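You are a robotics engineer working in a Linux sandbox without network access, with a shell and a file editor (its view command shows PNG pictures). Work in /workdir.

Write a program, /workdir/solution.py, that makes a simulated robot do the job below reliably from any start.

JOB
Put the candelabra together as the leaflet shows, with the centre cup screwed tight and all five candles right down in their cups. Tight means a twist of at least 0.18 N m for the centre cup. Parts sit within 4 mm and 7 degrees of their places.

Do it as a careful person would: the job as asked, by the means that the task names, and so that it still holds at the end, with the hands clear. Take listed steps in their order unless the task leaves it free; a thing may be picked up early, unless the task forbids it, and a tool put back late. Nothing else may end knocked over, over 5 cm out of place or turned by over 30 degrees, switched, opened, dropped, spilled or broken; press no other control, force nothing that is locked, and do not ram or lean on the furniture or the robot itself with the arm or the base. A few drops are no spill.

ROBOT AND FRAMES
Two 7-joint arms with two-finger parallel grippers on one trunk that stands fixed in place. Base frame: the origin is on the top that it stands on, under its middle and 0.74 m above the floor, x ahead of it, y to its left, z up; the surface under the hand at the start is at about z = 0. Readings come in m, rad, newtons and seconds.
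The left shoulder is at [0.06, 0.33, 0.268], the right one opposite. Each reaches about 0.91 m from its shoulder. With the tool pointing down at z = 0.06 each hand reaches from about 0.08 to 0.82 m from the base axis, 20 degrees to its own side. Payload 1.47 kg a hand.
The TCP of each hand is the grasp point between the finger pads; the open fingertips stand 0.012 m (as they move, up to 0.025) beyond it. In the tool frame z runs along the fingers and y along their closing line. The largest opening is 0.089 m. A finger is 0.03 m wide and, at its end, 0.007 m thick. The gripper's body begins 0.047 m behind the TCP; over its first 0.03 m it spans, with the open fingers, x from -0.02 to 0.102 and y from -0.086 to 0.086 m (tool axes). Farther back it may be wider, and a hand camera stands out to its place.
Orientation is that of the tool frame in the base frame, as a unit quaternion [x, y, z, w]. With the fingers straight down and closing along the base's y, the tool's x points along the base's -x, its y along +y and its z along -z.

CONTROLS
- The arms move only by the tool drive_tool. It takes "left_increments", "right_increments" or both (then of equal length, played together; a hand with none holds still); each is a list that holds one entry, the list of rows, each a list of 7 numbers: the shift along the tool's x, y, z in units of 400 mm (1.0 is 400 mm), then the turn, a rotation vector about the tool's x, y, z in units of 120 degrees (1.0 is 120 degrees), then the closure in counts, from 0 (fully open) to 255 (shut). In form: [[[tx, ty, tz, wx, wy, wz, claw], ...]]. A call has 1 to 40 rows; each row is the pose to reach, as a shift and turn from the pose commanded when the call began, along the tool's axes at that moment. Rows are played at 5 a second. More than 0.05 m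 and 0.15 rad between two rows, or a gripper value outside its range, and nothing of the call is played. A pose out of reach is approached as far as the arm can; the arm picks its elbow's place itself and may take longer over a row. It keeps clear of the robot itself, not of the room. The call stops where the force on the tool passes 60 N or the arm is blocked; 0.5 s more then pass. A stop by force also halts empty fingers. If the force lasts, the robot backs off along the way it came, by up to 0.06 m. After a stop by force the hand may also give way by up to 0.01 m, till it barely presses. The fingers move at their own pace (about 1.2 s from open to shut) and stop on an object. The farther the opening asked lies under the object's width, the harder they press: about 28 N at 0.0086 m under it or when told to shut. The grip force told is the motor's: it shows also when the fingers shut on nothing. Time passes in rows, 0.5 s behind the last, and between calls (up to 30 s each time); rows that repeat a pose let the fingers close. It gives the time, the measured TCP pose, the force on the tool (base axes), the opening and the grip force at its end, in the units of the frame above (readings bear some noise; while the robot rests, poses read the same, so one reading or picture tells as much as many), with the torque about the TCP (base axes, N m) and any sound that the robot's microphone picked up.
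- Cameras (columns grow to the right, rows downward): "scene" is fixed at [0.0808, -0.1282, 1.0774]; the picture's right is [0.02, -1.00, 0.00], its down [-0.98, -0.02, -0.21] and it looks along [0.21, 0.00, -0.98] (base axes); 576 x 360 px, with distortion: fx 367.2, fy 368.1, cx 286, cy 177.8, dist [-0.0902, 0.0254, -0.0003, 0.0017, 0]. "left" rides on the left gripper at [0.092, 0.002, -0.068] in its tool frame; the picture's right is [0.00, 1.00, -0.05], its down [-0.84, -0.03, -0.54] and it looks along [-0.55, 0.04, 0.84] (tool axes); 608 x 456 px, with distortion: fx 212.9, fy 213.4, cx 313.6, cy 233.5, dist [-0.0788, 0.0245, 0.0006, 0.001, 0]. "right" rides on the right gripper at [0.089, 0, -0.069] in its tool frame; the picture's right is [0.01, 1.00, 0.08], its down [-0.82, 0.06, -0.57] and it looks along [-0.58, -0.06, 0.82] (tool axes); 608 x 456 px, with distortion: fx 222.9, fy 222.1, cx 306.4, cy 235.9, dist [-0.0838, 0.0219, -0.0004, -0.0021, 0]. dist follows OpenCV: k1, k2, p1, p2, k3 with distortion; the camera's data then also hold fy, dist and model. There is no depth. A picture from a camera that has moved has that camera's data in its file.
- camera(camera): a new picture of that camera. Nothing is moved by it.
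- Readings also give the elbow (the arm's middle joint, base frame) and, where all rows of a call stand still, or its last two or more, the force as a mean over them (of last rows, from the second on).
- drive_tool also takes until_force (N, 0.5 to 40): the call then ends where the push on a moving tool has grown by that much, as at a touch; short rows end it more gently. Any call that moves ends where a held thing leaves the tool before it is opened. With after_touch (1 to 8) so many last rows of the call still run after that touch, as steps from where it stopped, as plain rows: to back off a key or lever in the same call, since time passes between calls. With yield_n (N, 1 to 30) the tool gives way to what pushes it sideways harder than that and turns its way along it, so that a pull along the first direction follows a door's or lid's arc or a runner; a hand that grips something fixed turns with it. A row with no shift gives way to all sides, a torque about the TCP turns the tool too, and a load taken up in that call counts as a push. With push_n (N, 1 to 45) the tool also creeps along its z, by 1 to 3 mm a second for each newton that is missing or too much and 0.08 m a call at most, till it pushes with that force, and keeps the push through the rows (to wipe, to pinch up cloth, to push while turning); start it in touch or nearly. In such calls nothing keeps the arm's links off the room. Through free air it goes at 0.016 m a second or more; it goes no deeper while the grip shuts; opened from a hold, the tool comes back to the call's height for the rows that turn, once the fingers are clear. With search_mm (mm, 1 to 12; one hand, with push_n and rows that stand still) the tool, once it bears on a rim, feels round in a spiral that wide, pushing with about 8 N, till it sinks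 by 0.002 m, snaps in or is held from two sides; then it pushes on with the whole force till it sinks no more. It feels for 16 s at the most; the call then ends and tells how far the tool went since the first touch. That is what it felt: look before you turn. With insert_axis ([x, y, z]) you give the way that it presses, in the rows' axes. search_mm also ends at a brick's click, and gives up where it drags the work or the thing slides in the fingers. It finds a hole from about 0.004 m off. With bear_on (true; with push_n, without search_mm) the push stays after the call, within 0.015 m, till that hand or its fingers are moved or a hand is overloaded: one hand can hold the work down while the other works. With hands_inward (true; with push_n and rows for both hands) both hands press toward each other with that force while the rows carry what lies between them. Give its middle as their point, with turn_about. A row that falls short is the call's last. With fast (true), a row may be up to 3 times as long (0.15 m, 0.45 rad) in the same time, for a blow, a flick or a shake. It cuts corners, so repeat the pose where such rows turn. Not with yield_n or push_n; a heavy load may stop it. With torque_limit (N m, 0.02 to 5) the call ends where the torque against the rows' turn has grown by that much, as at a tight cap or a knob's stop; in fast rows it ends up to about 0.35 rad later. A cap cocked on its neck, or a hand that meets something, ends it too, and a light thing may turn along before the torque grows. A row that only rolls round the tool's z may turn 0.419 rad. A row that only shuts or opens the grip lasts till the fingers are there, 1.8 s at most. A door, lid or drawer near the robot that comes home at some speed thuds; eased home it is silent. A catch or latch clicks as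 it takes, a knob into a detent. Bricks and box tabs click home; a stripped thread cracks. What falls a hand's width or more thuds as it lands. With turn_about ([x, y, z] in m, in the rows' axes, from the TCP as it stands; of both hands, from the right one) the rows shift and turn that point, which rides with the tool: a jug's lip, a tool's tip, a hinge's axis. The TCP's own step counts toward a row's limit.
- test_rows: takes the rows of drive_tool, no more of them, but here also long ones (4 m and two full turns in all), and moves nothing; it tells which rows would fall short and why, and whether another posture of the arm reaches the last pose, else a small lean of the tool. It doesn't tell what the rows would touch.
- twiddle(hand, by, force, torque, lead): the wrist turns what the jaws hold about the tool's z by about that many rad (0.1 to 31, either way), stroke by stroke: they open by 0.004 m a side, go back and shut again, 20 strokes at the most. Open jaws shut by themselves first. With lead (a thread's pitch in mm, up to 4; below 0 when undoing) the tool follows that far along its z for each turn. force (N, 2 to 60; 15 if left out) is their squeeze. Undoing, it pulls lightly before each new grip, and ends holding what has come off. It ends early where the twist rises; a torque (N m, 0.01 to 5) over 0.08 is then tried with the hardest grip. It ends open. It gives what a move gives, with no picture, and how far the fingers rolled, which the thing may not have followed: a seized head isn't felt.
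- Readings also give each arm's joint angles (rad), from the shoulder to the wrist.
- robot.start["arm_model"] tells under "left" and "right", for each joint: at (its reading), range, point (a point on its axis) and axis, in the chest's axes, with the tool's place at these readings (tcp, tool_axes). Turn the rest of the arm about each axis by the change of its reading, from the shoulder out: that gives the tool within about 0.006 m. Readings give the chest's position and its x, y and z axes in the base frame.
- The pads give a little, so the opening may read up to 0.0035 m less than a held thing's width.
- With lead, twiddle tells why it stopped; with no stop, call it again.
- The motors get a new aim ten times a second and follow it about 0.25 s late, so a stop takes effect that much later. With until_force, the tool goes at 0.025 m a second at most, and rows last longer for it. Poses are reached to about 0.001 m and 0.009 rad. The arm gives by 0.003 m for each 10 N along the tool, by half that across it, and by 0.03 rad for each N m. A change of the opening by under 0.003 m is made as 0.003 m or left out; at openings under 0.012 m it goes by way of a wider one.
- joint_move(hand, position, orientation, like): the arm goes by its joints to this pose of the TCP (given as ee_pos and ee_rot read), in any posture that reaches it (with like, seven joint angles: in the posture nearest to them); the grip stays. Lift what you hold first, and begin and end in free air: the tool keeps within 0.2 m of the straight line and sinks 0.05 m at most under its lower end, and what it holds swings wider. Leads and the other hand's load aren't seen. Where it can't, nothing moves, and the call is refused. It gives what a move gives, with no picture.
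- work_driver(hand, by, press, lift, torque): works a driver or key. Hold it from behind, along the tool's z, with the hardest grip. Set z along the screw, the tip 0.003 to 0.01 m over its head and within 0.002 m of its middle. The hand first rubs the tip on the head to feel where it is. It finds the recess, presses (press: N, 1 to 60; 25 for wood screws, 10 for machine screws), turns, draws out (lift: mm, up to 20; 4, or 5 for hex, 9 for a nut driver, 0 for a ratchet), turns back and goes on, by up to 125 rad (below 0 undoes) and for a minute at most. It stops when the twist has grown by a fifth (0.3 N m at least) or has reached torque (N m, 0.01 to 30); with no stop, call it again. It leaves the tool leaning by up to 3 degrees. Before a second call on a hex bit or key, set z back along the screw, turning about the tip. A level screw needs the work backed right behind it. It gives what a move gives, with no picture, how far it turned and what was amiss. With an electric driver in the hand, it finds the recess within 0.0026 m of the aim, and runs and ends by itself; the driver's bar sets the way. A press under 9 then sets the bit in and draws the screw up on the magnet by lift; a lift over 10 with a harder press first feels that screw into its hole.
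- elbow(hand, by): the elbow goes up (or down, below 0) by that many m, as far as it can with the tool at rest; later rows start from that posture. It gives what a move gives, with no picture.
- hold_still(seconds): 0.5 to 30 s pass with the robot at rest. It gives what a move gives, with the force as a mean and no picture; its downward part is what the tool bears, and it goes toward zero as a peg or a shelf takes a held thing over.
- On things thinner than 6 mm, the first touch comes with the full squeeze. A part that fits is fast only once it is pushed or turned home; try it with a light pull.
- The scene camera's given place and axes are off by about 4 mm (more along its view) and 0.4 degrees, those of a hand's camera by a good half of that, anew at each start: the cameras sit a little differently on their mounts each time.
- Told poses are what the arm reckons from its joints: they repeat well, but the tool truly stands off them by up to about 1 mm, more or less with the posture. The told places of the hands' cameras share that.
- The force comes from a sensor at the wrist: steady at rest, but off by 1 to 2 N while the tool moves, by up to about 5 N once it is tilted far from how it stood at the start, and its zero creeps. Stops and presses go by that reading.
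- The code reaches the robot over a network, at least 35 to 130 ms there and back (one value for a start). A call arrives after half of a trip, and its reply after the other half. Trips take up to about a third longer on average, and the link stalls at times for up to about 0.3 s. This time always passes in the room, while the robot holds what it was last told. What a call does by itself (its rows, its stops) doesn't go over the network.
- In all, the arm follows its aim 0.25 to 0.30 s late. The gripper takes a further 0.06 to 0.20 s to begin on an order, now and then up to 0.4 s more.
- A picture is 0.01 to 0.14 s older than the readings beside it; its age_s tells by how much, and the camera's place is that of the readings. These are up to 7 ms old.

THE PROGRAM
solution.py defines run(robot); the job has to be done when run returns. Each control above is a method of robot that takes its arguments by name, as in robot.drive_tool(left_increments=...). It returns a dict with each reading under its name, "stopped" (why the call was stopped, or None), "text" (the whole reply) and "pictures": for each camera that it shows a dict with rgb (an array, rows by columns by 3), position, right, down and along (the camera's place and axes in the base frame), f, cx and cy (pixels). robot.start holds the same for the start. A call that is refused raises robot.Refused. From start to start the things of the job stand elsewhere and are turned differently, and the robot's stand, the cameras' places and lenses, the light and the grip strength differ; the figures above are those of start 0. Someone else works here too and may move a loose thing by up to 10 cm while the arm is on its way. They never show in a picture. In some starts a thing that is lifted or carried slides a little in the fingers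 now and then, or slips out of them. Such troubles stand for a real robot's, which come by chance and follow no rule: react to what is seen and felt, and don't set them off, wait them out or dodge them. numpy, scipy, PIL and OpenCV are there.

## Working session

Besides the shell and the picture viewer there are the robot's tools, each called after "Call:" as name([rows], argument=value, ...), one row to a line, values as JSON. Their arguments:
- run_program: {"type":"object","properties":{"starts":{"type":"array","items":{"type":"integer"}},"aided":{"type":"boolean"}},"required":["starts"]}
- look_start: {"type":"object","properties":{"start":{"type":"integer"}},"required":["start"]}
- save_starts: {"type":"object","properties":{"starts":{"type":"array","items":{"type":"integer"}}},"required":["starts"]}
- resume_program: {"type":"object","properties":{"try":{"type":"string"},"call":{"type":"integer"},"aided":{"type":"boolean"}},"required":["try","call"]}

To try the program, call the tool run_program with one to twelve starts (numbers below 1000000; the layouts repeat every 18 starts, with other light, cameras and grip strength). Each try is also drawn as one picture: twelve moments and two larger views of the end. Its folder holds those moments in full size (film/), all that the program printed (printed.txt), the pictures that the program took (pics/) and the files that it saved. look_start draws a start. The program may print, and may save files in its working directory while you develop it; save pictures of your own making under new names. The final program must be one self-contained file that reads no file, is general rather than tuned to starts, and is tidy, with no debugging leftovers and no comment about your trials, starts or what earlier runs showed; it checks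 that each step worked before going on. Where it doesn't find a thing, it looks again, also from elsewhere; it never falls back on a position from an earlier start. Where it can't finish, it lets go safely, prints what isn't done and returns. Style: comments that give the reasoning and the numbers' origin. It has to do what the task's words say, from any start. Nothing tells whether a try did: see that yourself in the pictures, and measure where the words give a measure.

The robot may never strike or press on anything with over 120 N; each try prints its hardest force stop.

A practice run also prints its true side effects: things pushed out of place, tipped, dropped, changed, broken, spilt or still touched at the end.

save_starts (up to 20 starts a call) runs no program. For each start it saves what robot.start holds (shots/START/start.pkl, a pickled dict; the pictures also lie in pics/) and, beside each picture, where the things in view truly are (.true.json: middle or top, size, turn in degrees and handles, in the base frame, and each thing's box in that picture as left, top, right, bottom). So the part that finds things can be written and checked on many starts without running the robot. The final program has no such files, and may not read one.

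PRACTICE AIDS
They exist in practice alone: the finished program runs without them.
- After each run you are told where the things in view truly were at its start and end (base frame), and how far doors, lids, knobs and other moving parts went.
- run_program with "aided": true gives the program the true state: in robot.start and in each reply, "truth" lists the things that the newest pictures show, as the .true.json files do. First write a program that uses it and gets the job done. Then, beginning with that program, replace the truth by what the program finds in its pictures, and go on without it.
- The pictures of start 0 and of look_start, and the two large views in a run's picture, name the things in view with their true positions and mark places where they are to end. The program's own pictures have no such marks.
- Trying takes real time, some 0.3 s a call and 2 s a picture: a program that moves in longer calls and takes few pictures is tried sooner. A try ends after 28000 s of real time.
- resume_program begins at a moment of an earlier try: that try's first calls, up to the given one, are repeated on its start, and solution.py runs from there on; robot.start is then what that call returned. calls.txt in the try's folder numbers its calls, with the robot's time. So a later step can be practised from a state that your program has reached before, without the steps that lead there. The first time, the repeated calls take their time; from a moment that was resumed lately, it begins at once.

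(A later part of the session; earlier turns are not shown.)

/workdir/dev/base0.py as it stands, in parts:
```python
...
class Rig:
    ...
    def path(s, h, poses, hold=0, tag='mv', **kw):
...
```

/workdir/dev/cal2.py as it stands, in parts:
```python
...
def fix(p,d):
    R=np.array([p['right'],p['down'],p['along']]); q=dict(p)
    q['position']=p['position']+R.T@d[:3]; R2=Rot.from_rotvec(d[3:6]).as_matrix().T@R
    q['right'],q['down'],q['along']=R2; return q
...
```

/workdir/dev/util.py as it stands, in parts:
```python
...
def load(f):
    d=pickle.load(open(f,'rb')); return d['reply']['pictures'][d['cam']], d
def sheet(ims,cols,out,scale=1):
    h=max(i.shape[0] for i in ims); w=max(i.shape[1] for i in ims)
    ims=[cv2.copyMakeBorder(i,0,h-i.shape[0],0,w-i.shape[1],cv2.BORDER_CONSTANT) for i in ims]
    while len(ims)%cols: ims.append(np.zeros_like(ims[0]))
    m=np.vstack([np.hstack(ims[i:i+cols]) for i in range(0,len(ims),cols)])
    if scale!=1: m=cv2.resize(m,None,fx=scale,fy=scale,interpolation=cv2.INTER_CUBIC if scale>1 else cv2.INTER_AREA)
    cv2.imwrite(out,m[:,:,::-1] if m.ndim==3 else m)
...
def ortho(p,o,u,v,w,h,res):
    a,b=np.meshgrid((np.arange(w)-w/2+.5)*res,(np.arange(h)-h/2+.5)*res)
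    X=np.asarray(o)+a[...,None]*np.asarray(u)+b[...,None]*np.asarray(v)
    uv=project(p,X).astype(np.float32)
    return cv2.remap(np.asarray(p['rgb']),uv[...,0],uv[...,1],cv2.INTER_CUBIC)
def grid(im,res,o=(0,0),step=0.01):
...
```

View /workdir/view/scenes0.png

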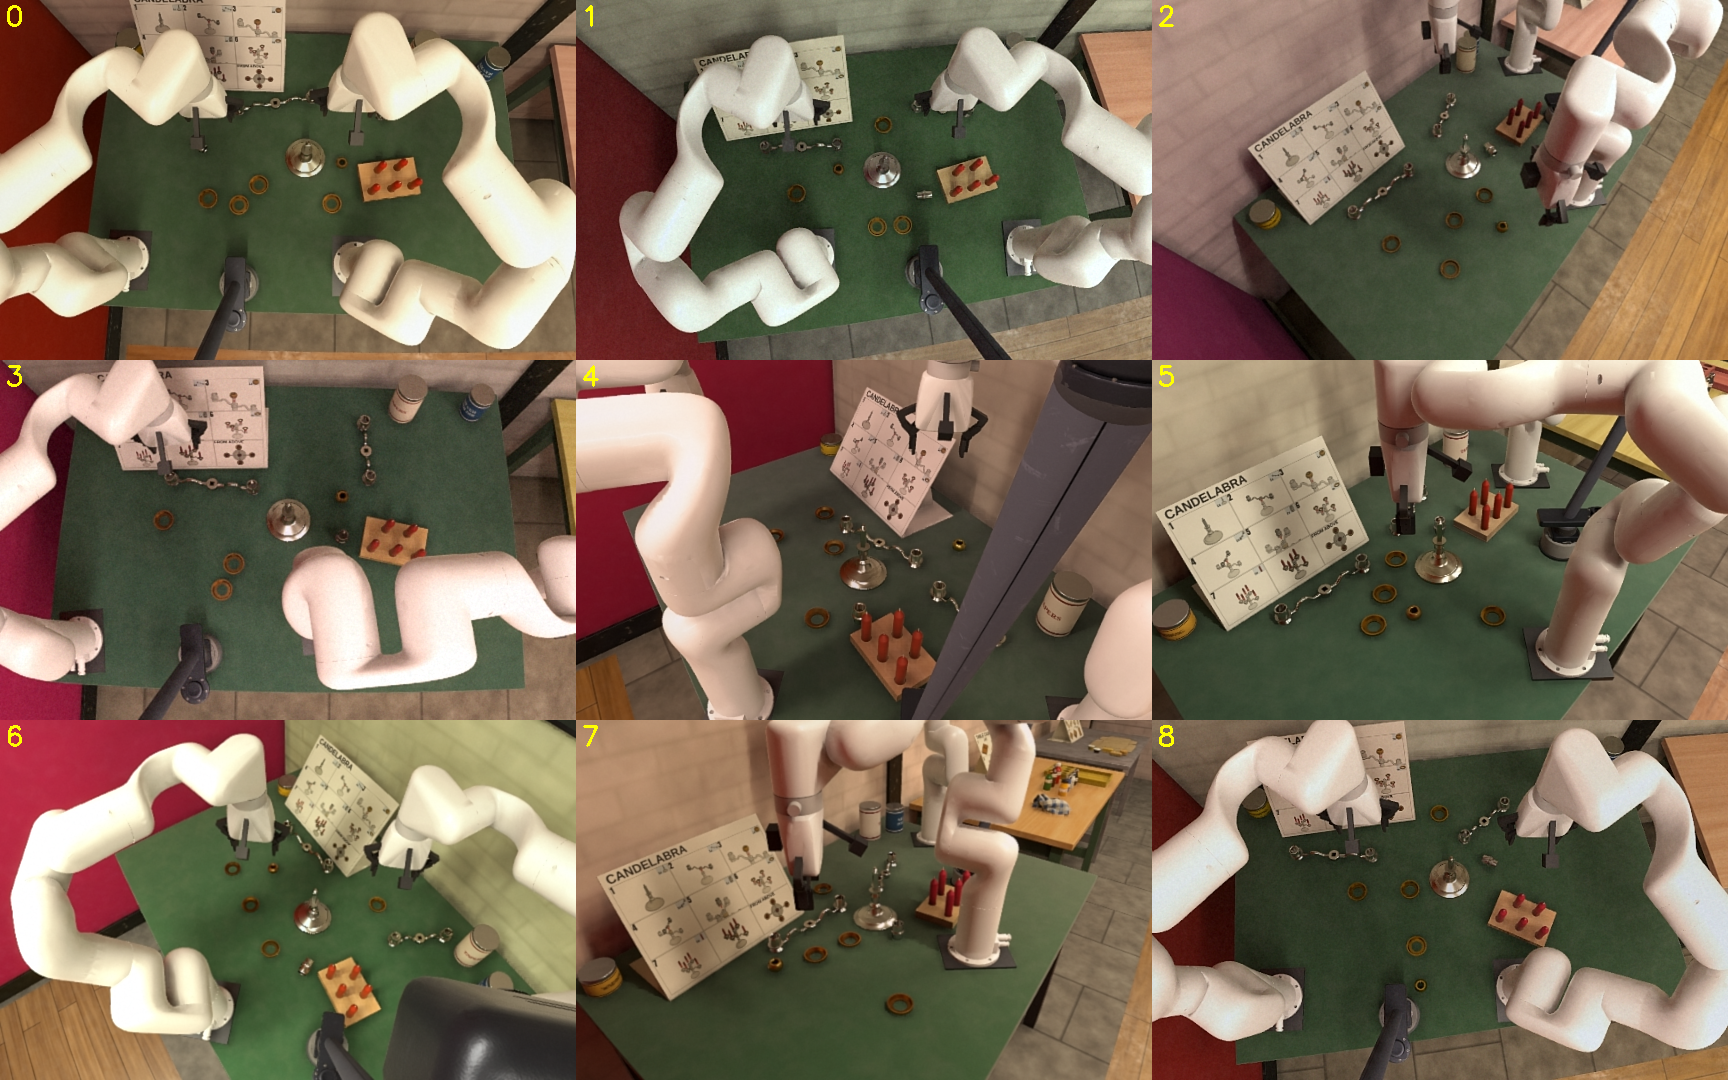

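View /workdir/view/scenes1.png

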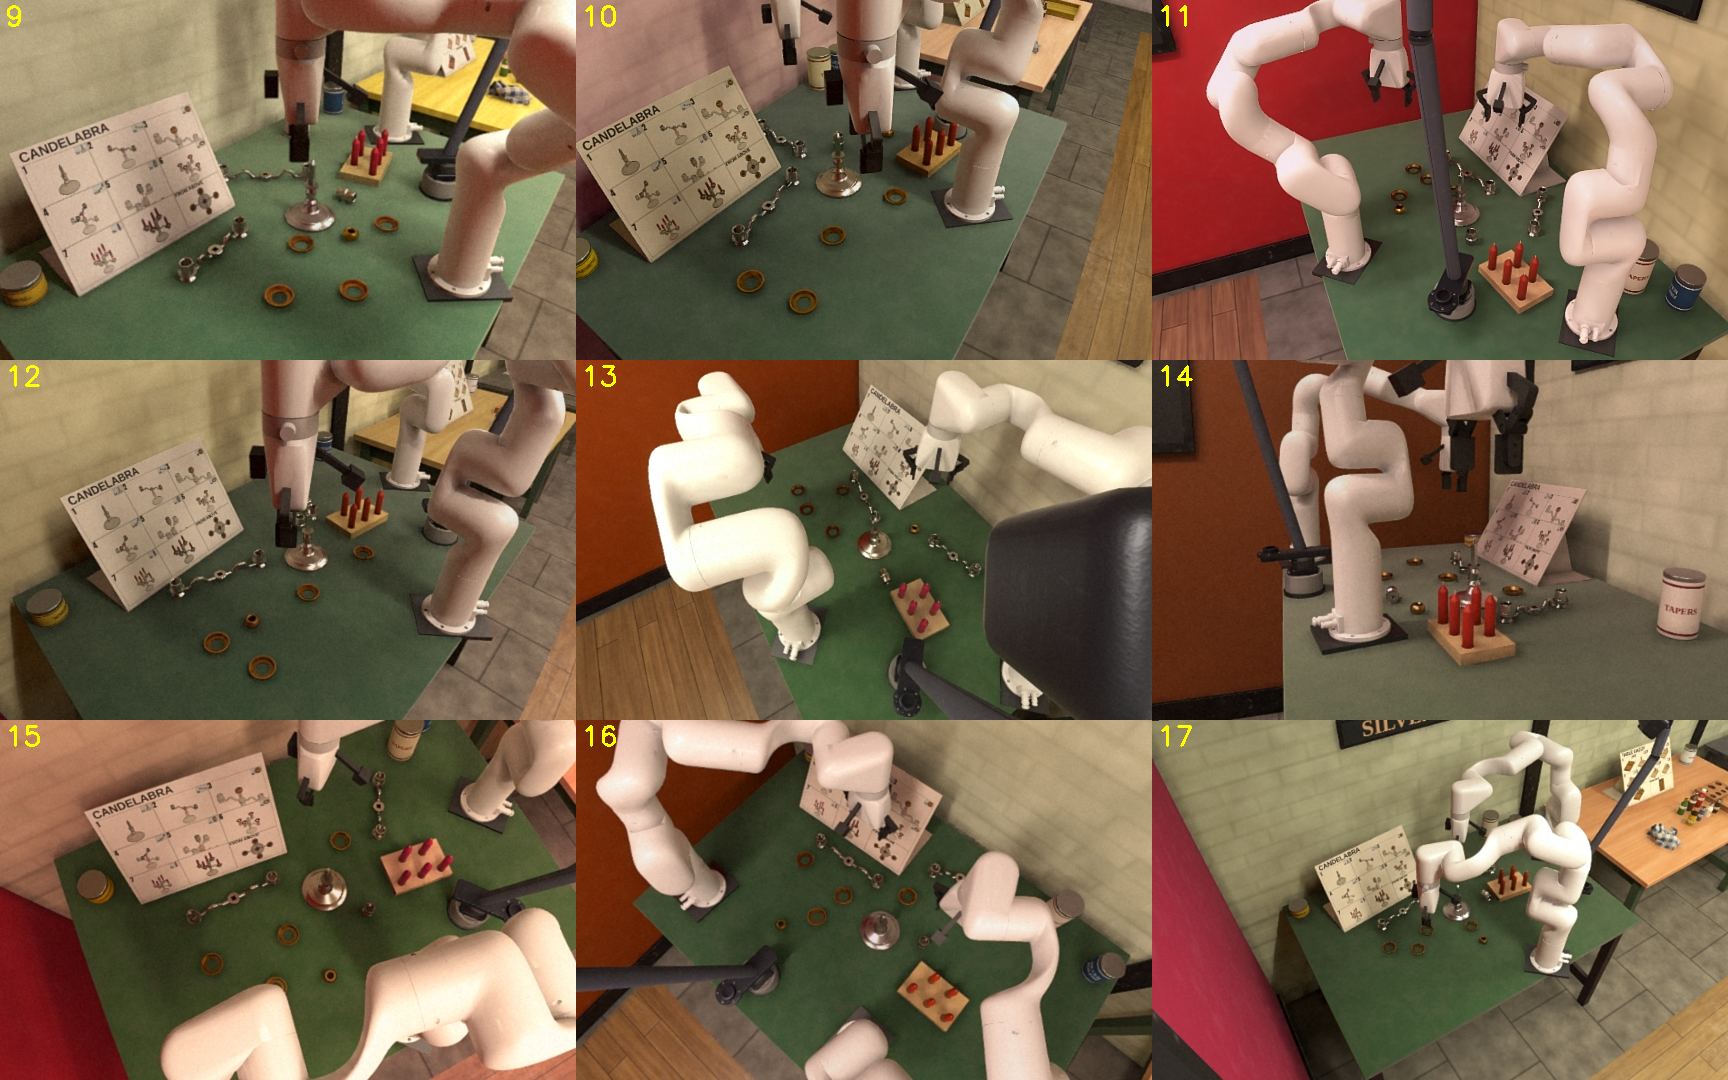

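```bash
cd /workdir; ls runs/003_start0 runs/004_start5 runs/005_start5 runs/007_start5; cat > /tmp/a.py <<'E'
import sys; sys.path.insert(0,'dev')
from util import *
fs=sorted(glob.glob('runs/005_start5/snap*pkl'))
print(len(fs))
sheet([load(f)[0]['rgb'] for f in fs[6:18]],3,'view/a.png')
E
python3 /tmp/a.py
```

```text
runs/003_start0:
calls.txt
film
film.png
pics
printed.txt
snap_001_leaf.pkl
snap_002_leaf.pkl
snap_003_leaf.pkl
snap_004_leaf.pkl
snap_005_leaf.pkl
snap_006_leaf.pkl
snap_007_leaf.pkl
snap_008_leaf.pkl
snap_009_leaf.pkl
snap_010_leaf.pkl
snap_011_cup.pkl
snap_012_cup.pkl
snap_013_cup.pkl
snap_014_pan.pkl
snap_015_foot.pkl
snap_016_foot.pkl
snap_017_foot.pkl
snap_018_foot.pkl
snap_019_foot.pkl
snap_020_foot.pkl
snap_021_footside.pkl
snap_022_footside.pkl
snap_023_bead.pkl
snap_024_candles.pkl
snap_025_short.pkl
snap_026_short.pkl
snap_027_scene.pkl
solution.py

runs/004_start5:
calls.txt
film
film.png
pics
printed.txt
snap_001_pan.pkl
snap_002_pan.pkl
snap_003_pan.pkl
snap_004_pan.pkl
snap_005_pan.pkl
snap_006_pan.pkl
snap_007_pan.pkl
snap_008_pan.pkl
snap_009_pan.pkl
snap_010_pan.pkl
snap_011_panside.pkl
snap_012_beadside.pkl
snap_013_beadtop.pkl
snap_014_longside.pkl
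snap_015_longside.pkl
snap_016_longside.pkl
snap_017_longtop.pkl
snap_018_longtop.pkl
snap_019_foottop.pkl
snap_020_foottop.pkl
snap_021_footside.pkl
snap_022_footside.pkl
snap_023_cuptop.pkl
snap_024_cupside.pkl
snap_025_shortside.pkl
snap_026_shorttop.pkl
snap_027_candles.pkl
snap_028_scene.pkl
solution.py

runs/005_start5:
calls.txt
film
film.png
pics
printed.txt
snap_001_claw0.pkl
snap_002_claw40.pkl
snap_003_claw80.pkl
snap_004_claw120.pkl
snap_005_claw160.pkl
snap_006_claw200.pkl
snap_007_claw230.pkl
snap_008_claw255.pkl
snap_009_foot.pkl
snap_010_pre.pkl
snap_011_held.pkl
snap_012_over.pkl
snap_013_touch.pkl
snap_014_touch.pkl
snap_015_after.pkl
snap_016_pre.pkl
snap_017_held.pkl
snap_018_over.pkl
snap_019_touch.pkl
snap_020_after.pkl
snap_021_pre.pkl
snap_022_held.pkl
snap_023_over.pkl
snap_024_touch.pkl
snap_025_touch.pkl
snap_026_after.pkl
snap_027_pre.pkl
snap_028_held.pkl
snap_029_over.pkl
snap_030_touch.pkl
snap_031_touch.pkl
snap_032_scene.pkl
solution.py

runs/007_start5:
calls.txt
film
film.png
pics
printed.txt
snap_001_tight.pkl
snap_002_held.pkl
snap_003_over.pkl
snap_004_over.pkl
snap_005_touch.pkl
snap_006_touch.pkl
snap_007_after.pkl
snap_008_held.pkl
snap_009_over.pkl
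snap_010_over.pkl
snap_011_touch.pkl
snap_012_touch.pkl
snap_013_after.pkl
snap_014_pre.pkl
snap_015_held.pkl
snap_016_over.pkl
snap_017_over.pkl
snap_018_touch.pkl
snap_019_touch.pkl
snap_020_pushed.pkl
snap_021_after.pkl
snap_022_pre.pkl
snap_023_held.pkl
snap_024_over.pkl
snap_025_over.pkl
snap_026_touch.pkl
snap_027_touch.pkl
snap_028_pushed.pkl
snap_029_after.pkl
snap_030_pre.pkl
snap_031_held.pkl
snap_032_over.pkl
snap_033_over.pkl
snap_034_touch.pkl
snap_035_touch.pkl
snap_036_pushed.pkl
snap_037_after.pkl
solution.py
32
```

View /workdir/view/a.png

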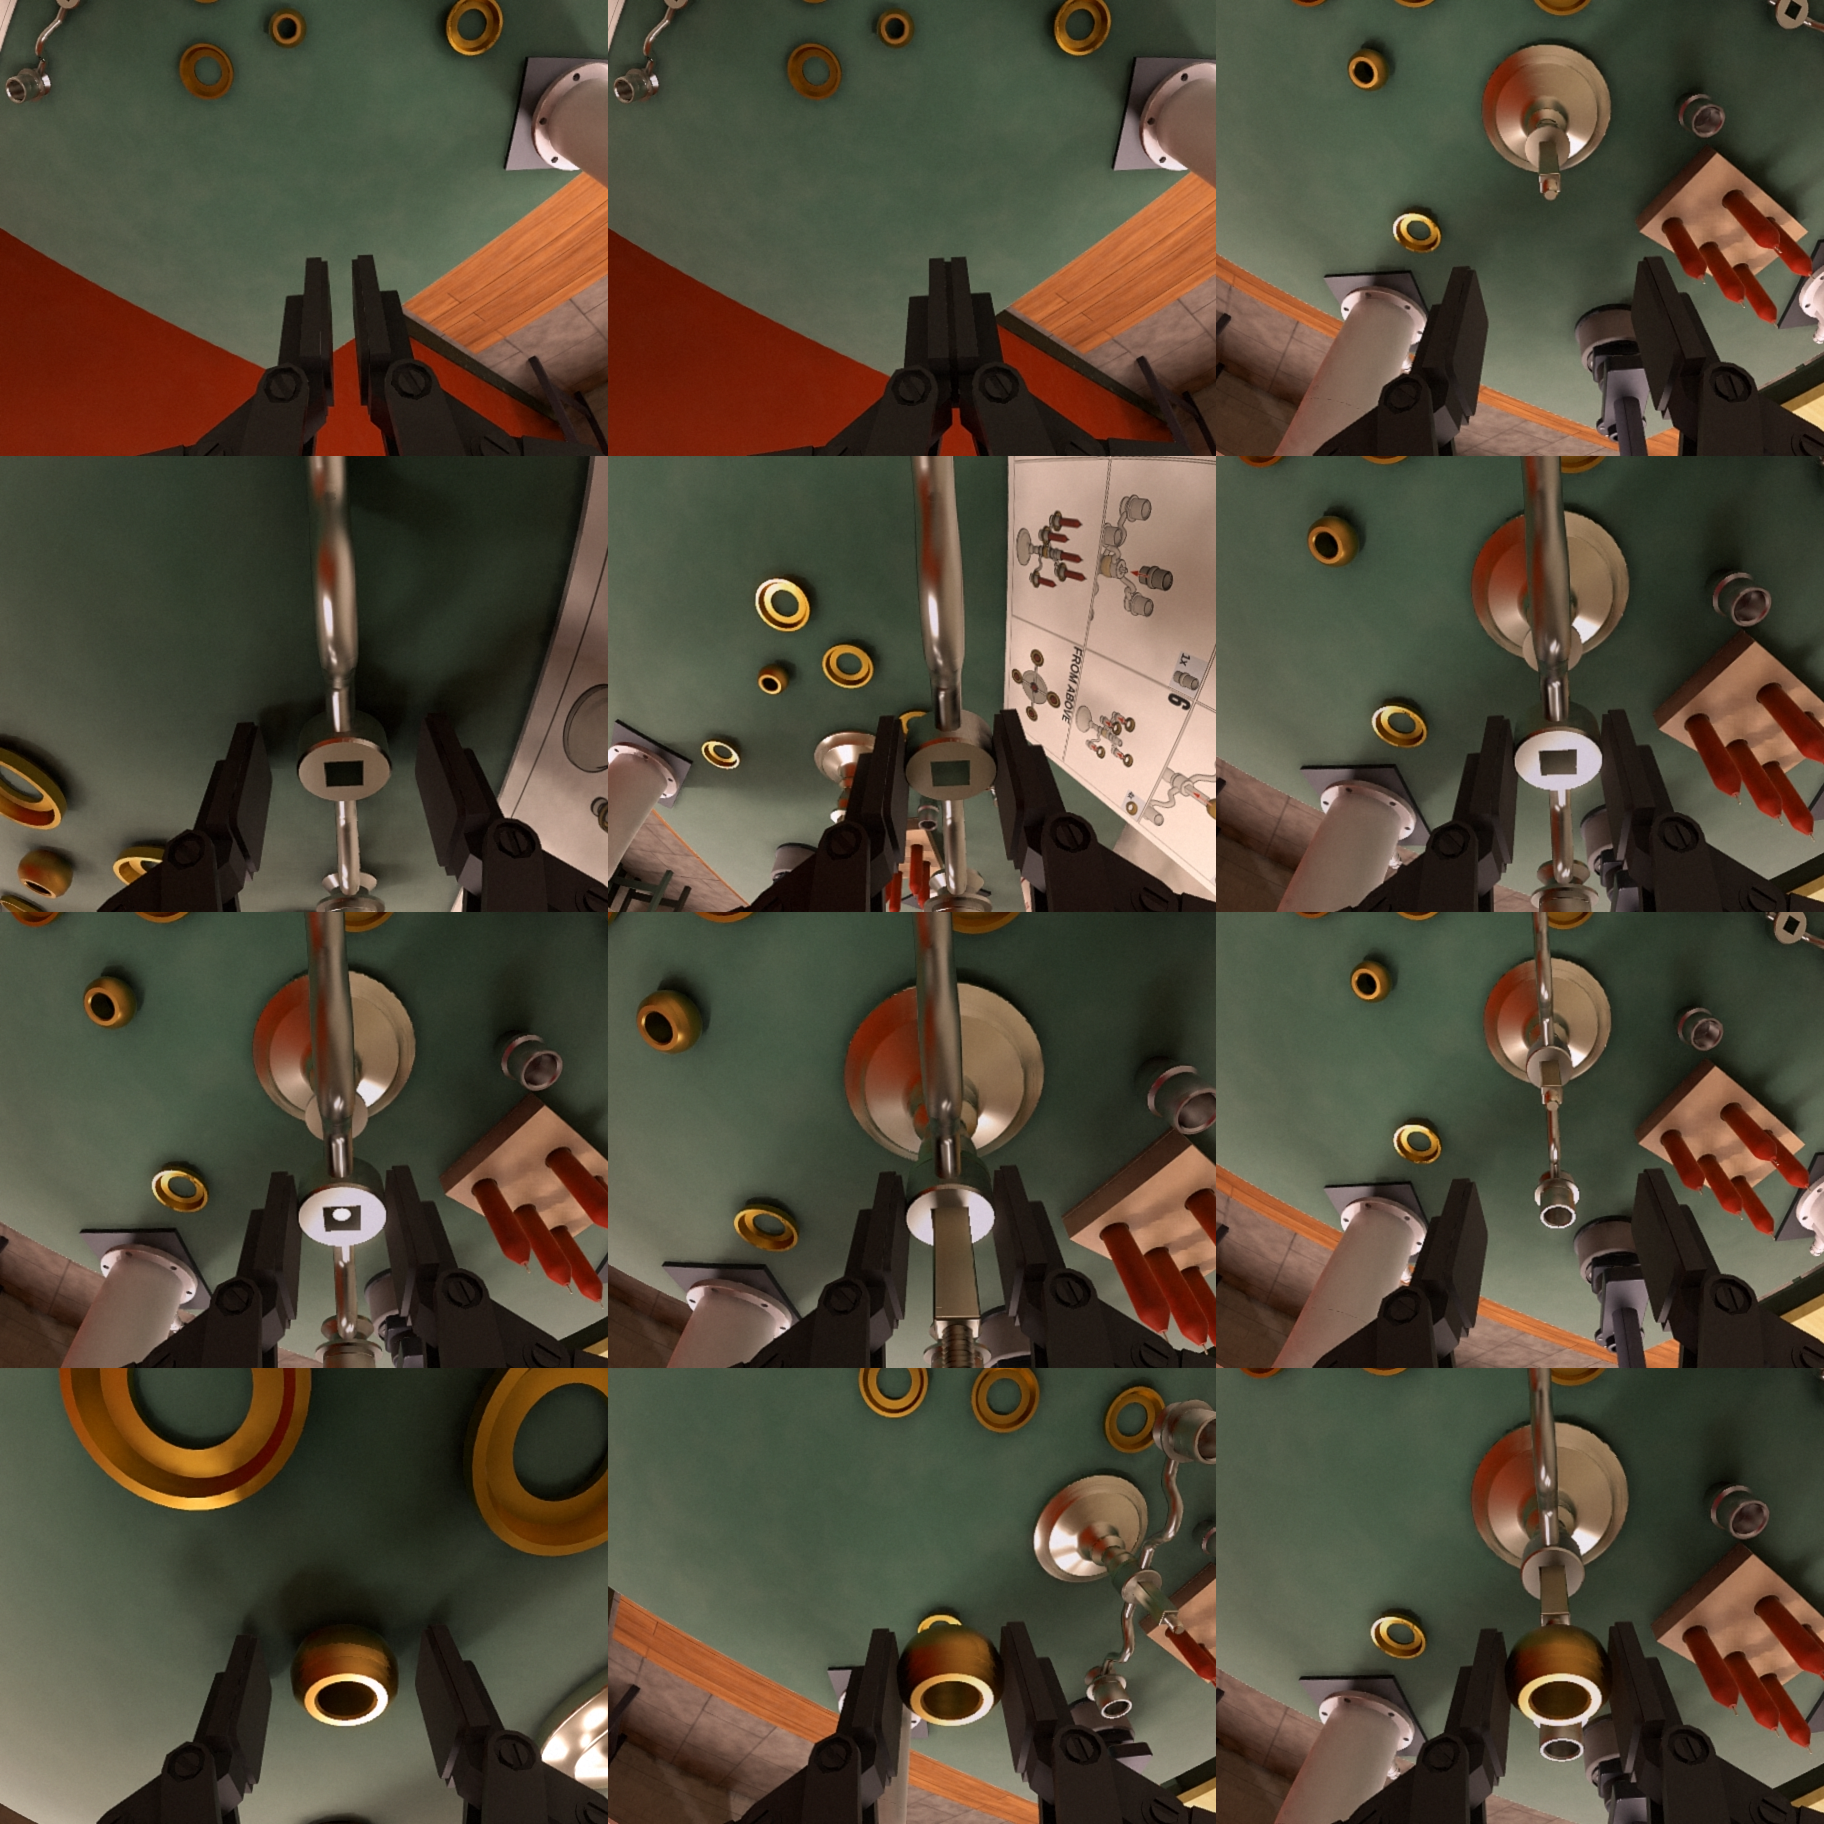

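```bash
cd /workdir; cat > /tmp/a.py <<'E'
import sys; sys.path.insert(0,'dev')
from util import *
from cal2 import fix
fs=sorted(glob.glob('runs/004_start5/snap*pkl'))
x=np.load('dev/fix5.npy')
P=[fix(load(f)[0],x) for f in fs]
for t in load(fs[-1])[1]['reply']['truth']: print(t['name'],t['centre'],t['yaw'],t['foot_top_z'])
for t in load(fs[23])[1]['reply']['truth']: print(t['name'],t['centre'],t['yaw'],t['foot_top_z'])
sheet([P[i]['rgb'] for i in (10,11,13,14,15,20,21,23,24)],3,'view/a.png')
E
python3 /tmp/a.py
```

```text
long branch [0.595, 0.153, 0.015] 44.0 [-0.006, 0.036]
spacer bead [0.385, 0.225, 0.005] 91.0 [-0.006, 0.016]
short branch [0.403, -0.141, 0.015] 67.0 [-0.006, 0.036]
drip pan [0.204, 0.233, -0.001] -156.0 [-0.006, 0.005]
drip pan [0.433, 0.049, -0.001] 130.0 [-0.006, 0.005]
drip pan [0.474, 0.256, -0.001] -135.0 [-0.006, 0.005]
drip pan [0.455, 0.165, -0.001] 88.0 [-0.006, 0.005]
red candle [0.198, -0.054, 0.048] -37.0 [-0.002, 0.098]
red candle [0.161, -0.101, 0.048] -159.0 [-0.002, 0.098]
red candle [0.124, -0.148, 0.048] -179.0 [-0.002, 0.098]
red candle [0.226, -0.115, 0.048] 137.0 [-0.002, 0.098]
red candle [0.189, -0.162, 0.048] 6.0 [-0.002, 0.098]
centre cup [0.319, -0.063, 0.017] -112.0 [-0.006, 0.04]
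candle holder block [0.184, -0.12, 0.006] -128.0 [-0.006, 0.018]
candelabra foot [0.325, 0.072, 0.074] -91.0 [-0.006, 0.155]
wax taper tin [0.261, -0.414, 0.06] -110.0 [-0.006, 0.126]
long branch [0.595, 0.153, 0.015] 44.0 [-0.006, 0.036]
spacer bead [0.385, 0.225, 0.005] 91.0 [-0.006, 0.016]
short branch [0.403, -0.141, 0.015] 67.0 [-0.006, 0.036]
drip pan [0.204, 0.233, -0.001] -156.0 [-0.006, 0.005]
drip pan [0.433, 0.049, -0.001] 130.0 [-0.006, 0.005]
drip pan [0.474, 0.256, -0.001] -135.0 [-0.006, 0.005]
drip pan [0.455, 0.165, -0.001] 88.0 [-0.006, 0.005]
red candle [0.198, -0.054, 0.048] -37.0 [-0.002, 0.098]
red candle [0.161, -0.101, 0.048] -159.0 [-0.002, 0.098]
red candle [0.124, -0.148, 0.048] -179.0 [-0.002, 0.098]
red candle [0.226, -0.115, 0.048] 137.0 [-0.002, 0.098]
red candle [0.189, -0.162, 0.048] 6.0 [-0.002, 0.098]
centre cup [0.319, -0.063, 0.017] -112.0 [-0.006, 0.04]
candelabra foot [0.325, 0.072, 0.074] -91.0 [-0.006, 0.155]
candle holder block [0.184, -0.12, 0.006] -128.0 [-0.006, 0.018]
wax taper tin [0.261, -0.414, 0.06] -110.0 [-0.006, 0.126]
```

View /workdir/view/a.png

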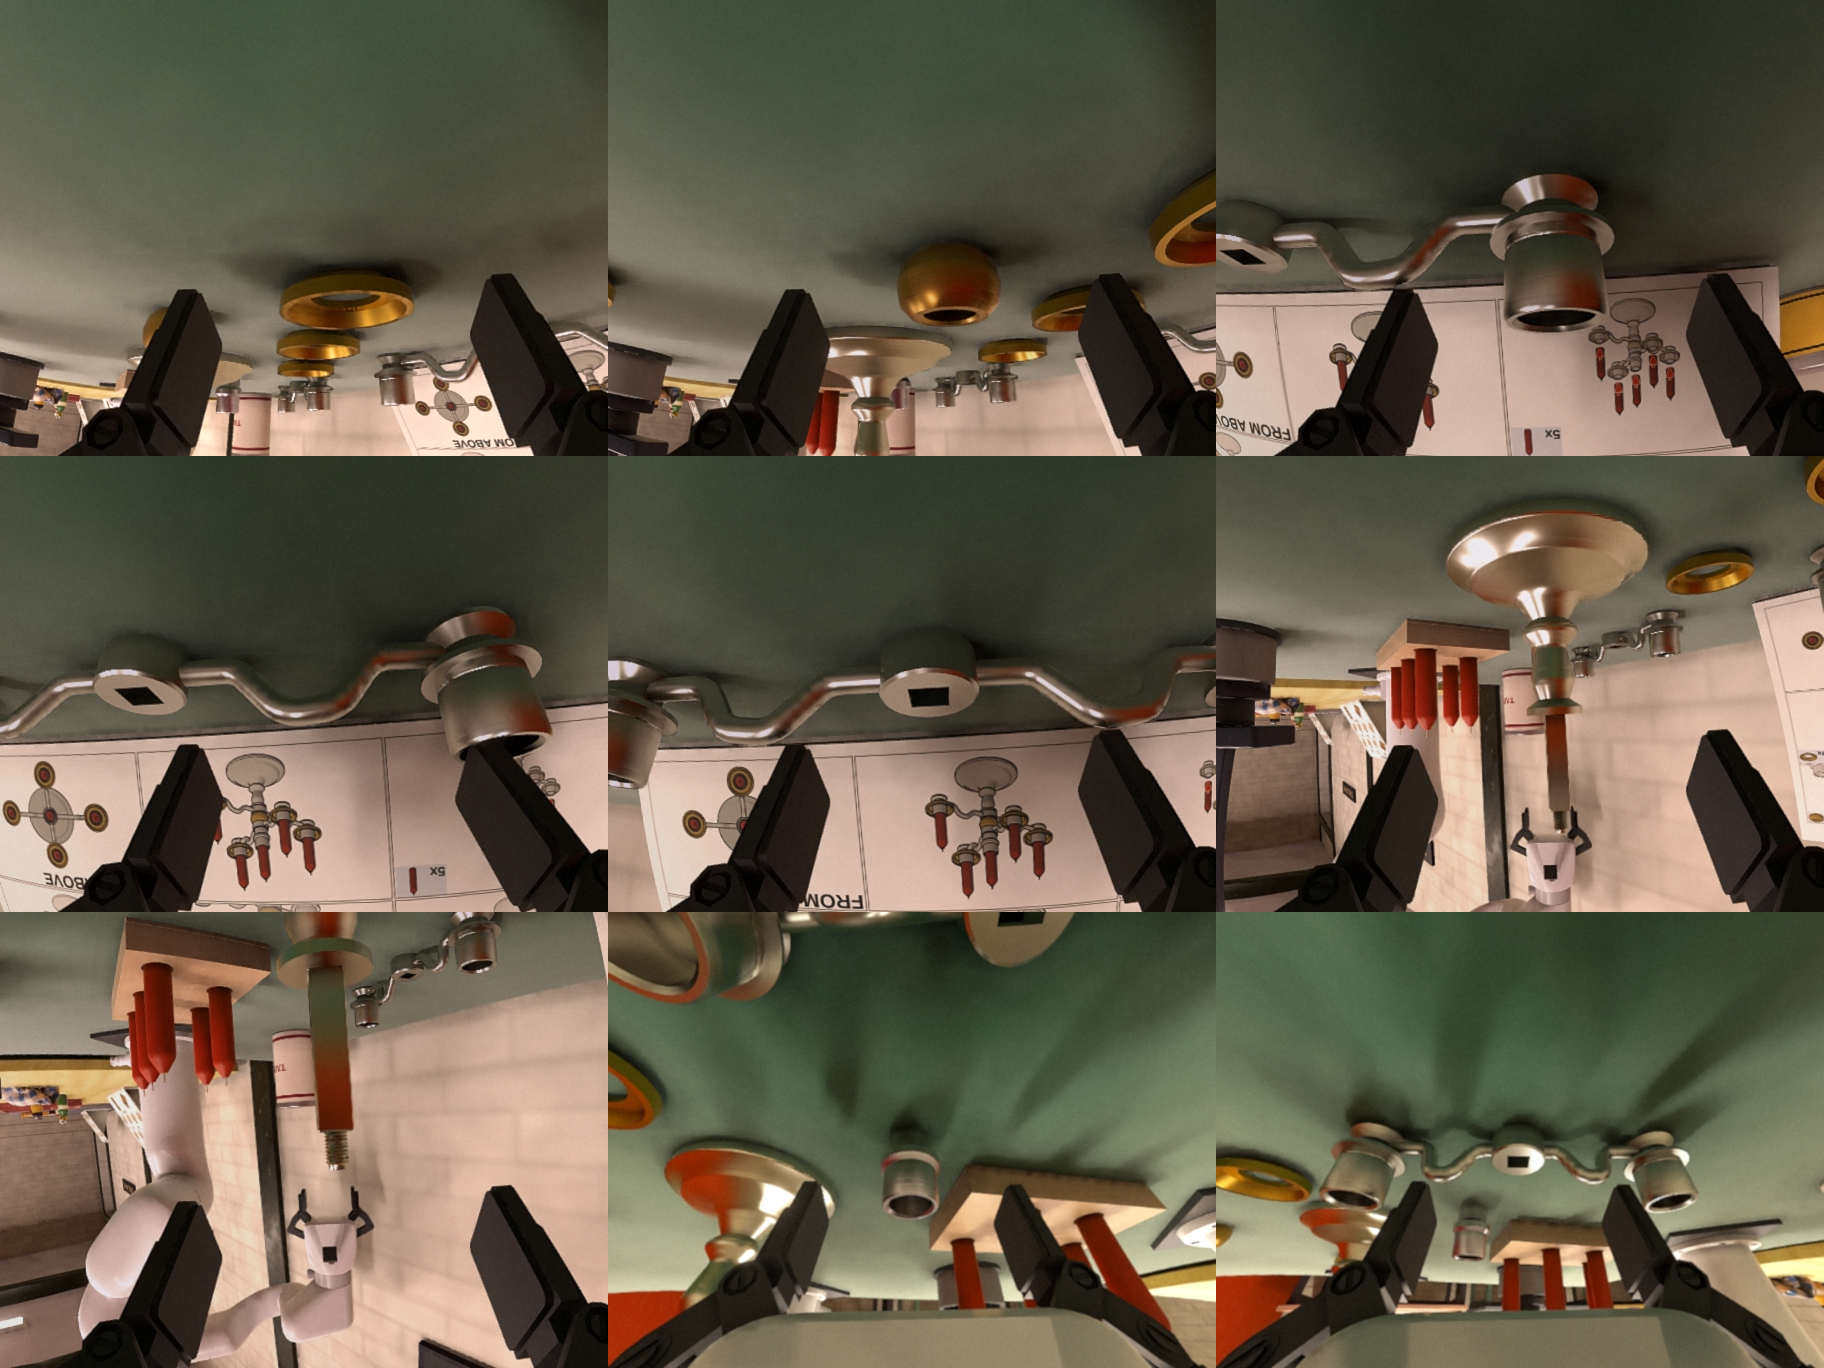

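```bash
cd /workdir; mkdir -p src; cat > src/p1_shapes.py <<'E'
"""Assemble the candelabra with two arms and their hand cameras."""
import itertools

import cv2
import numpy as np
from scipy import ndimage
from scipy.spatial import ConvexHull, cKDTree
from scipy.spatial.transform import Rotation

MM = 0.001
DEG = np.pi / 180
X, Y, Z = np.eye(3)
inv = np.linalg.inv


# ---------------------------------------------------------------------------
# Poses: 4 x 4 matrices, or stacks of them
# ---------------------------------------------------------------------------

def norm(v):
    return np.linalg.norm(v, axis=-1)


def unit(v):
    return v / (norm(v)[..., None] + 1e-12)


def wrap(angle, period=2 * np.pi):
    return (angle + period / 2) % period - period / 2


def heading(v):
    return np.arctan2(v[..., 1], v[..., 0])


def shift(v):
    v = np.asarray(v, float)
    pose = np.tile(np.eye(4), v.shape[:-1] + (1, 1))
    pose[..., :3, 3] = v
    return pose


def turn(axis, angle=1.0):
    vector = np.asarray(angle, float)[..., None] * axis
    pose = shift(0 * vector)
    pose[..., :3, :3] = Rotation.from_rotvec(vector.reshape(-1, 3)).as_matrix().reshape(vector.shape + (3,))
    return pose


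def place(pose):
    return pose[..., :3, 3]


def rotvec(pose):
    return Rotation.from_matrix(pose[..., :3, :3]).as_rotvec()


def carry(pose, points):
    """Points given in the frame of a pose, seen from outside."""
    return points @ np.swapaxes(pose[..., :3, :3], -1, -2) + (place(pose)[:, None] if pose.ndim == 3 else place(pose))


def about(point, motion):
    """The motion with its turn made about this point."""
    return shift(point) @ motion @ shift(-point)


def lattice(*axes):
    return np.stack(np.meshgrid(*axes, indexing="ij"), -1).reshape(-1, len(axes))


def span(reach, step):
    """Steps to both sides of zero."""
    count = round(reach / step)
    return np.arange(-count, count + 1) * step


# ---------------------------------------------------------------------------
# Shapes of the parts, in mm. A body is a pair: its edge elements (point,
# tangent, the normals of the two faces that meet there) and a test for inside.
# ---------------------------------------------------------------------------

PITCH = 1.5  # mm between edge elements, some 3 px at working distance
FACETS = 48  # such a polygon lies within 0.2 % of its circle


def stations(a, b):
    count = max(1, round(norm(b - a) / PITCH))
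    return a + (b - a) * (np.arange(count)[:, None] + 0.5) / count


def elements(*columns):
    return np.stack(np.broadcast_arrays(*columns), -2).reshape(-1, 4, 3)


def spun(vectors, axis, count, phase=0.0):
    """Copies of the vectors, evenly spread round the axis."""
    return carry(turn(axis, (np.arange(count) + phase) * 2 * np.pi / count), np.atleast_2d(vectors))


def sleeve(points, tangent, normal, axis):
    """Lengthwise elements of a round face; the two that the view grazes form its outline."""
    return elements(spun(points, axis, FACETS), spun(tangent, axis, FACETS),
                    spun(normal, axis, FACETS, -0.5), spun(normal, axis, FACETS, 0.5))


def turned(profile, x=0.0):
    """A body of revolution about the upright through x. Its (radius, height) corners run up the outside."""
    corners = np.array([(r, 0, z) for r, z in profile], float)
    following = np.roll(corners, -1, 0)
    normals = np.cross(Y, unit(following - corners))
    edges = []
    for a, b, before, after in zip(corners, following, np.roll(normals, 1, 0), normals):
        if a[0] > 0:
            edges.append(elements(*(spun(v, Z, round(2 * np.pi * a[0] / PITCH)) for v in (a, Y, before, after))))
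        if a[0] + b[0] > 0 and abs(b[2] - a[2]) > PITCH:
            edges.append(sleeve(stations(a, b), unit(b - a), after, Z))
    edges = np.concatenate(edges)
    edges[:, 0, 0] += x
    section = np.zeros((2000, 3000), np.uint8)  # at 0.1 mm
    cv2.fillPoly(section, [np.round(np.array(profile) * 10).astype(np.int32)], 1)
    return edges, lambda px, py, pz: section[(pz * 10).astype(int), (np.hypot(px - x, py) * 10).astype(int)] > 0


def tube(path, radius):
    """A round rod along (x, z) corners."""
    corners = np.array([(x, 0, z) for x, z in path], float)
    edges, core = [], []
    for a, b in zip(corners, corners[1:]):
        core.append(stations(a, b))
        edges.append(sleeve(core[-1] - a + radius * Y, unit(b - a), Y, unit(b - a)))
        edges[-1][:, 0] += a
    core = cKDTree(np.concatenate(core)[:, ::2])
    return np.concatenate(edges), lambda px, py, pz: (
        np.hypot(core.query(np.stack(np.broadcast_arrays(px, pz), -1))[0], py) < radius)


def square(side, bottom, top, hole=False):
    """A square post, or a square hole, round the z axis."""
    edges, sign = [], -1 if hole else 1
    for out, along in ((X, Y), (Y, -X), (-X, -Y), (-Y, X)):
        a, b = (out - along) * side / 2, (out + along) * side / 2
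        edges += [elements(stations(a + top * Z, b + top * Z), along, Z, sign * out),
                  elements(stations(a + bottom * Z, b + bottom * Z), along, sign * Z, sign * out),
                  elements(stations(b + bottom * Z, b + top * Z), Z, sign * out, sign * along)]
    return np.concatenate(edges), lambda px, py, pz: (
        (np.maximum(abs(px), abs(py)) < side / 2) & (pz > bottom) & (pz < top))


class Shape:
    """A part's form in metres, with its origin in the middle of its underside and z up."""

    def __init__(self, name, colour, bodies, hole=None):
        self.name, self.colour = name, colour
        edges = np.concatenate([body[0] for body in bodies + [hole] if body])
        low, high = np.floor(edges[:, 0].min(0)), np.ceil(edges[:, 0].max(0))
        cells = np.ix_(*(np.arange(a, b) + 0.5 for a, b in zip(low, high)))
        solid = np.any([inside(*cells) for _, inside in bodies], axis=0)
        self.solid = np.pad(solid & ~hole[1](*cells) if hole else solid, 1)
        self.low, self.high = low * MM, high * MM
        self.middle = (self.low + self.high) / 2
        self.points, self.tangents, self.normals = edges[:, 0] * MM, edges[:, 1], edges[:, 2:]
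        self.crease = (edges[:, 2] * edges[:, 3]).sum(1) < np.cos(35 * DEG)
        skin = np.argwhere(self.solid & ~ndimage.binary_erosion(self.solid))
        self.cloud = (skin[np.unique(skin // 5, axis=0, return_index=True)[1]] - 0.5) * MM + self.low

    def blocks(self, points, eye):
        """Which sight lines from the points to the eye pass through the part (all in its own frame)."""
        enter, leave = cross_box(points, eye, self.low, self.high)
        hit = enter < leave
        steps = enter[hit, None] + (leave - enter)[hit, None] * np.linspace(0, 1, round(self.high[2] / (1.5 * MM)) + 20)
        probes = points[hit, None] + steps[..., None] * (eye - points[hit])[:, None]
        cells = ((probes - self.low) / MM + 1).astype(int)
        hit[hit] = self.solid[cells[..., 0], cells[..., 1], cells[..., 2]].any(1)
        return hit


def cross_box(points, eye, low, high):
    """Shares of the way from each point to the eye at which it enters and leaves a box."""
    a, b = (low - points) / (eye - points + 1e-12), (high - points) / (eye - points + 1e-12)
    return np.minimum(a, b).max(-1).clip(0, None), np.maximum(a, b).min(-1).clip(None, 1)


# The profiles were traced from close side views of the parts, rectified to scale.
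SOCKET = [(0, 0), (15, 0), (15, 1.5), (9, 7), (9, 11), (19, 16), (19, 18), (14.4, 18), (14.4, 41), (13.4, 42),
          (12, 42), (11, 41), (11, 22), (0, 22)]


def branch(name, arm):
    """A hub with a square hole and a candle socket on each side, arm mm from its middle."""
    bend = [(15, 8), (0.28 * arm, 8), (0.43 * arm, 23), (0.51 * arm, 25), (0.59 * arm, 23), (0.74 * arm, 8), (arm - 9, 8)]
    bodies = [turned([(0, 0), (16, 0), (16, 16), (0, 16)])]
    for side in (-1, 1):
        bodies += [turned(SOCKET, side * arm), tube([(side * x, z) for x, z in bend], 4.5)]
    return Shape(name, "silver", bodies, square(12.6, 0, 16, hole=True))


LONG, SHORT = branch("long branch", 115), branch("short branch", 85)
FOOT = Shape("foot", "silver", [
    turned([(0, 0), (60, 0), (60, 5), (47, 14), (19, 27), (11, 40), (16, 46), (10, 56), (12, 72), (9, 86), (16, 90),
            (16, 95), (0, 95)]),
    square(12, 95, 148.5), turned([(0, 148), (4, 148), (4, 161), (0, 161)])])
BEAD = Shape("bead", "gold", [turned([(9.5, 0), (13, 0), (16.3, 3), (17.9, 7), (18.5, 11), (17.9, 15), (16.3, 19), (13, 22), (9.5, 22)])])
CUP = Shape("centre cup", "silver", [turned([
    (4, 0), (13, 0), (13, 17), (17, 19), (17, 23), (14.4, 24), (14.4, 45), (13.4, 46), (12, 46), (11, 45), (11, 26),
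    (0, 26), (0, 16), (4, 16)])])
PAN = Shape("drip pan", "gold", [turned([(14.85, 0), (22, 0), (28, 5.5), (28, 10.7), (25, 10.7), (21.8, 3.7), (14.85, 3.7)])])
CANDLE = Shape("candle", "red", [turned([(0, 0), (10.5, 0), (10.5, 88), (2, 100), (0, 100)])])
E
cat > /tmp/a.py <<'E'
import sys; sys.path.insert(0,'dev')
import time; t=time.time()
exec(open('src/p1_shapes.py').read())
print(time.time()-t)
for s in (LONG,SHORT,FOOT,BEAD,CUP,PAN,CANDLE): print(s.name,len(s.points),s.crease.sum(),len(s.cloud),s.low,s.high)
from util import *
from cal2 import fix
fs=sorted(glob.glob('runs/004_start5/snap*pkl'))
x=np.load('dev/fix5.npy')
print({k:v for k,v in load(fs[0])[0].items() if k!='rgb'})
P=[fix(load(f)[0],x) for f in fs]
r=0.0001
u=np.array([np.cos(np.radians(44)),np.sin(np.radians(44)),0]); z0=-0.006
c=np.array([0.599,0.157,z0+0.02])
ims=[grid(ortho(P[10],[0.474,0.256,z0+0.01],[-1,0,0],[0,0,-1],900,500,r),r,(0,0.01),0.005),
      grid(ortho(P[11],[0.385,0.225,z0+0.01],[-1,0,0],[0,0,-1],900,500,r),r,(0,0.01),0.005),
      grid(ortho(P[13],c+u*0.1,-u,[0,0,-1],900,700,r),r,(-0.1,0.02),0.005),
      grid(ortho(P[14],c-0.0057*u+u*0.055,-u,[0,0,-1],900,700,r),r,(-0.055,0.02),0.005)]
sheet(ims,2,'view/a.png')
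E
python3 /tmp/a.py
```

```text
0.5588853359222412
long branch 12786 1602 820 [-0.134 -0.019  0.   ] [0.134 0.019 0.043]
short branch 11250 1602 768 [-0.104 -0.019  0.   ] [0.104 0.019 0.043]
foot 6006 1071 1602 [-0.06 -0.06  0.  ] [0.06  0.06  0.162]
bead 2135 188 200 [-0.019 -0.019  0.   ] [0.019 0.019 0.023]
centre cup 3242 602 301 [-0.017 -0.017  0.   ] [0.017 0.017 0.047]
drip pan 1366 646 205 [-0.028 -0.028  0.   ] [0.028 0.028 0.011]
candle 3408 96 306 [-0.011 -0.011  0.   ] [0.011 0.011 0.1  ]
{'position': array([0.4311, 0.2332, 0.1393]), 'right': array([-0.4272,  0.9036, -0.0322]), 'down': array([0.7389, 0.3693, 0.5637]), 'along': array([ 0.5212,  0.2169, -0.8254]), 'f': 331.0, 'cx': 314.4, 'cy': 226.2, 'fy': 330.0, 'dist': array([-0.1089,  0.0039, -0.0003,  0.0013,  0.    ]), 'model': 'radial', 'age_s': 0.029}
```

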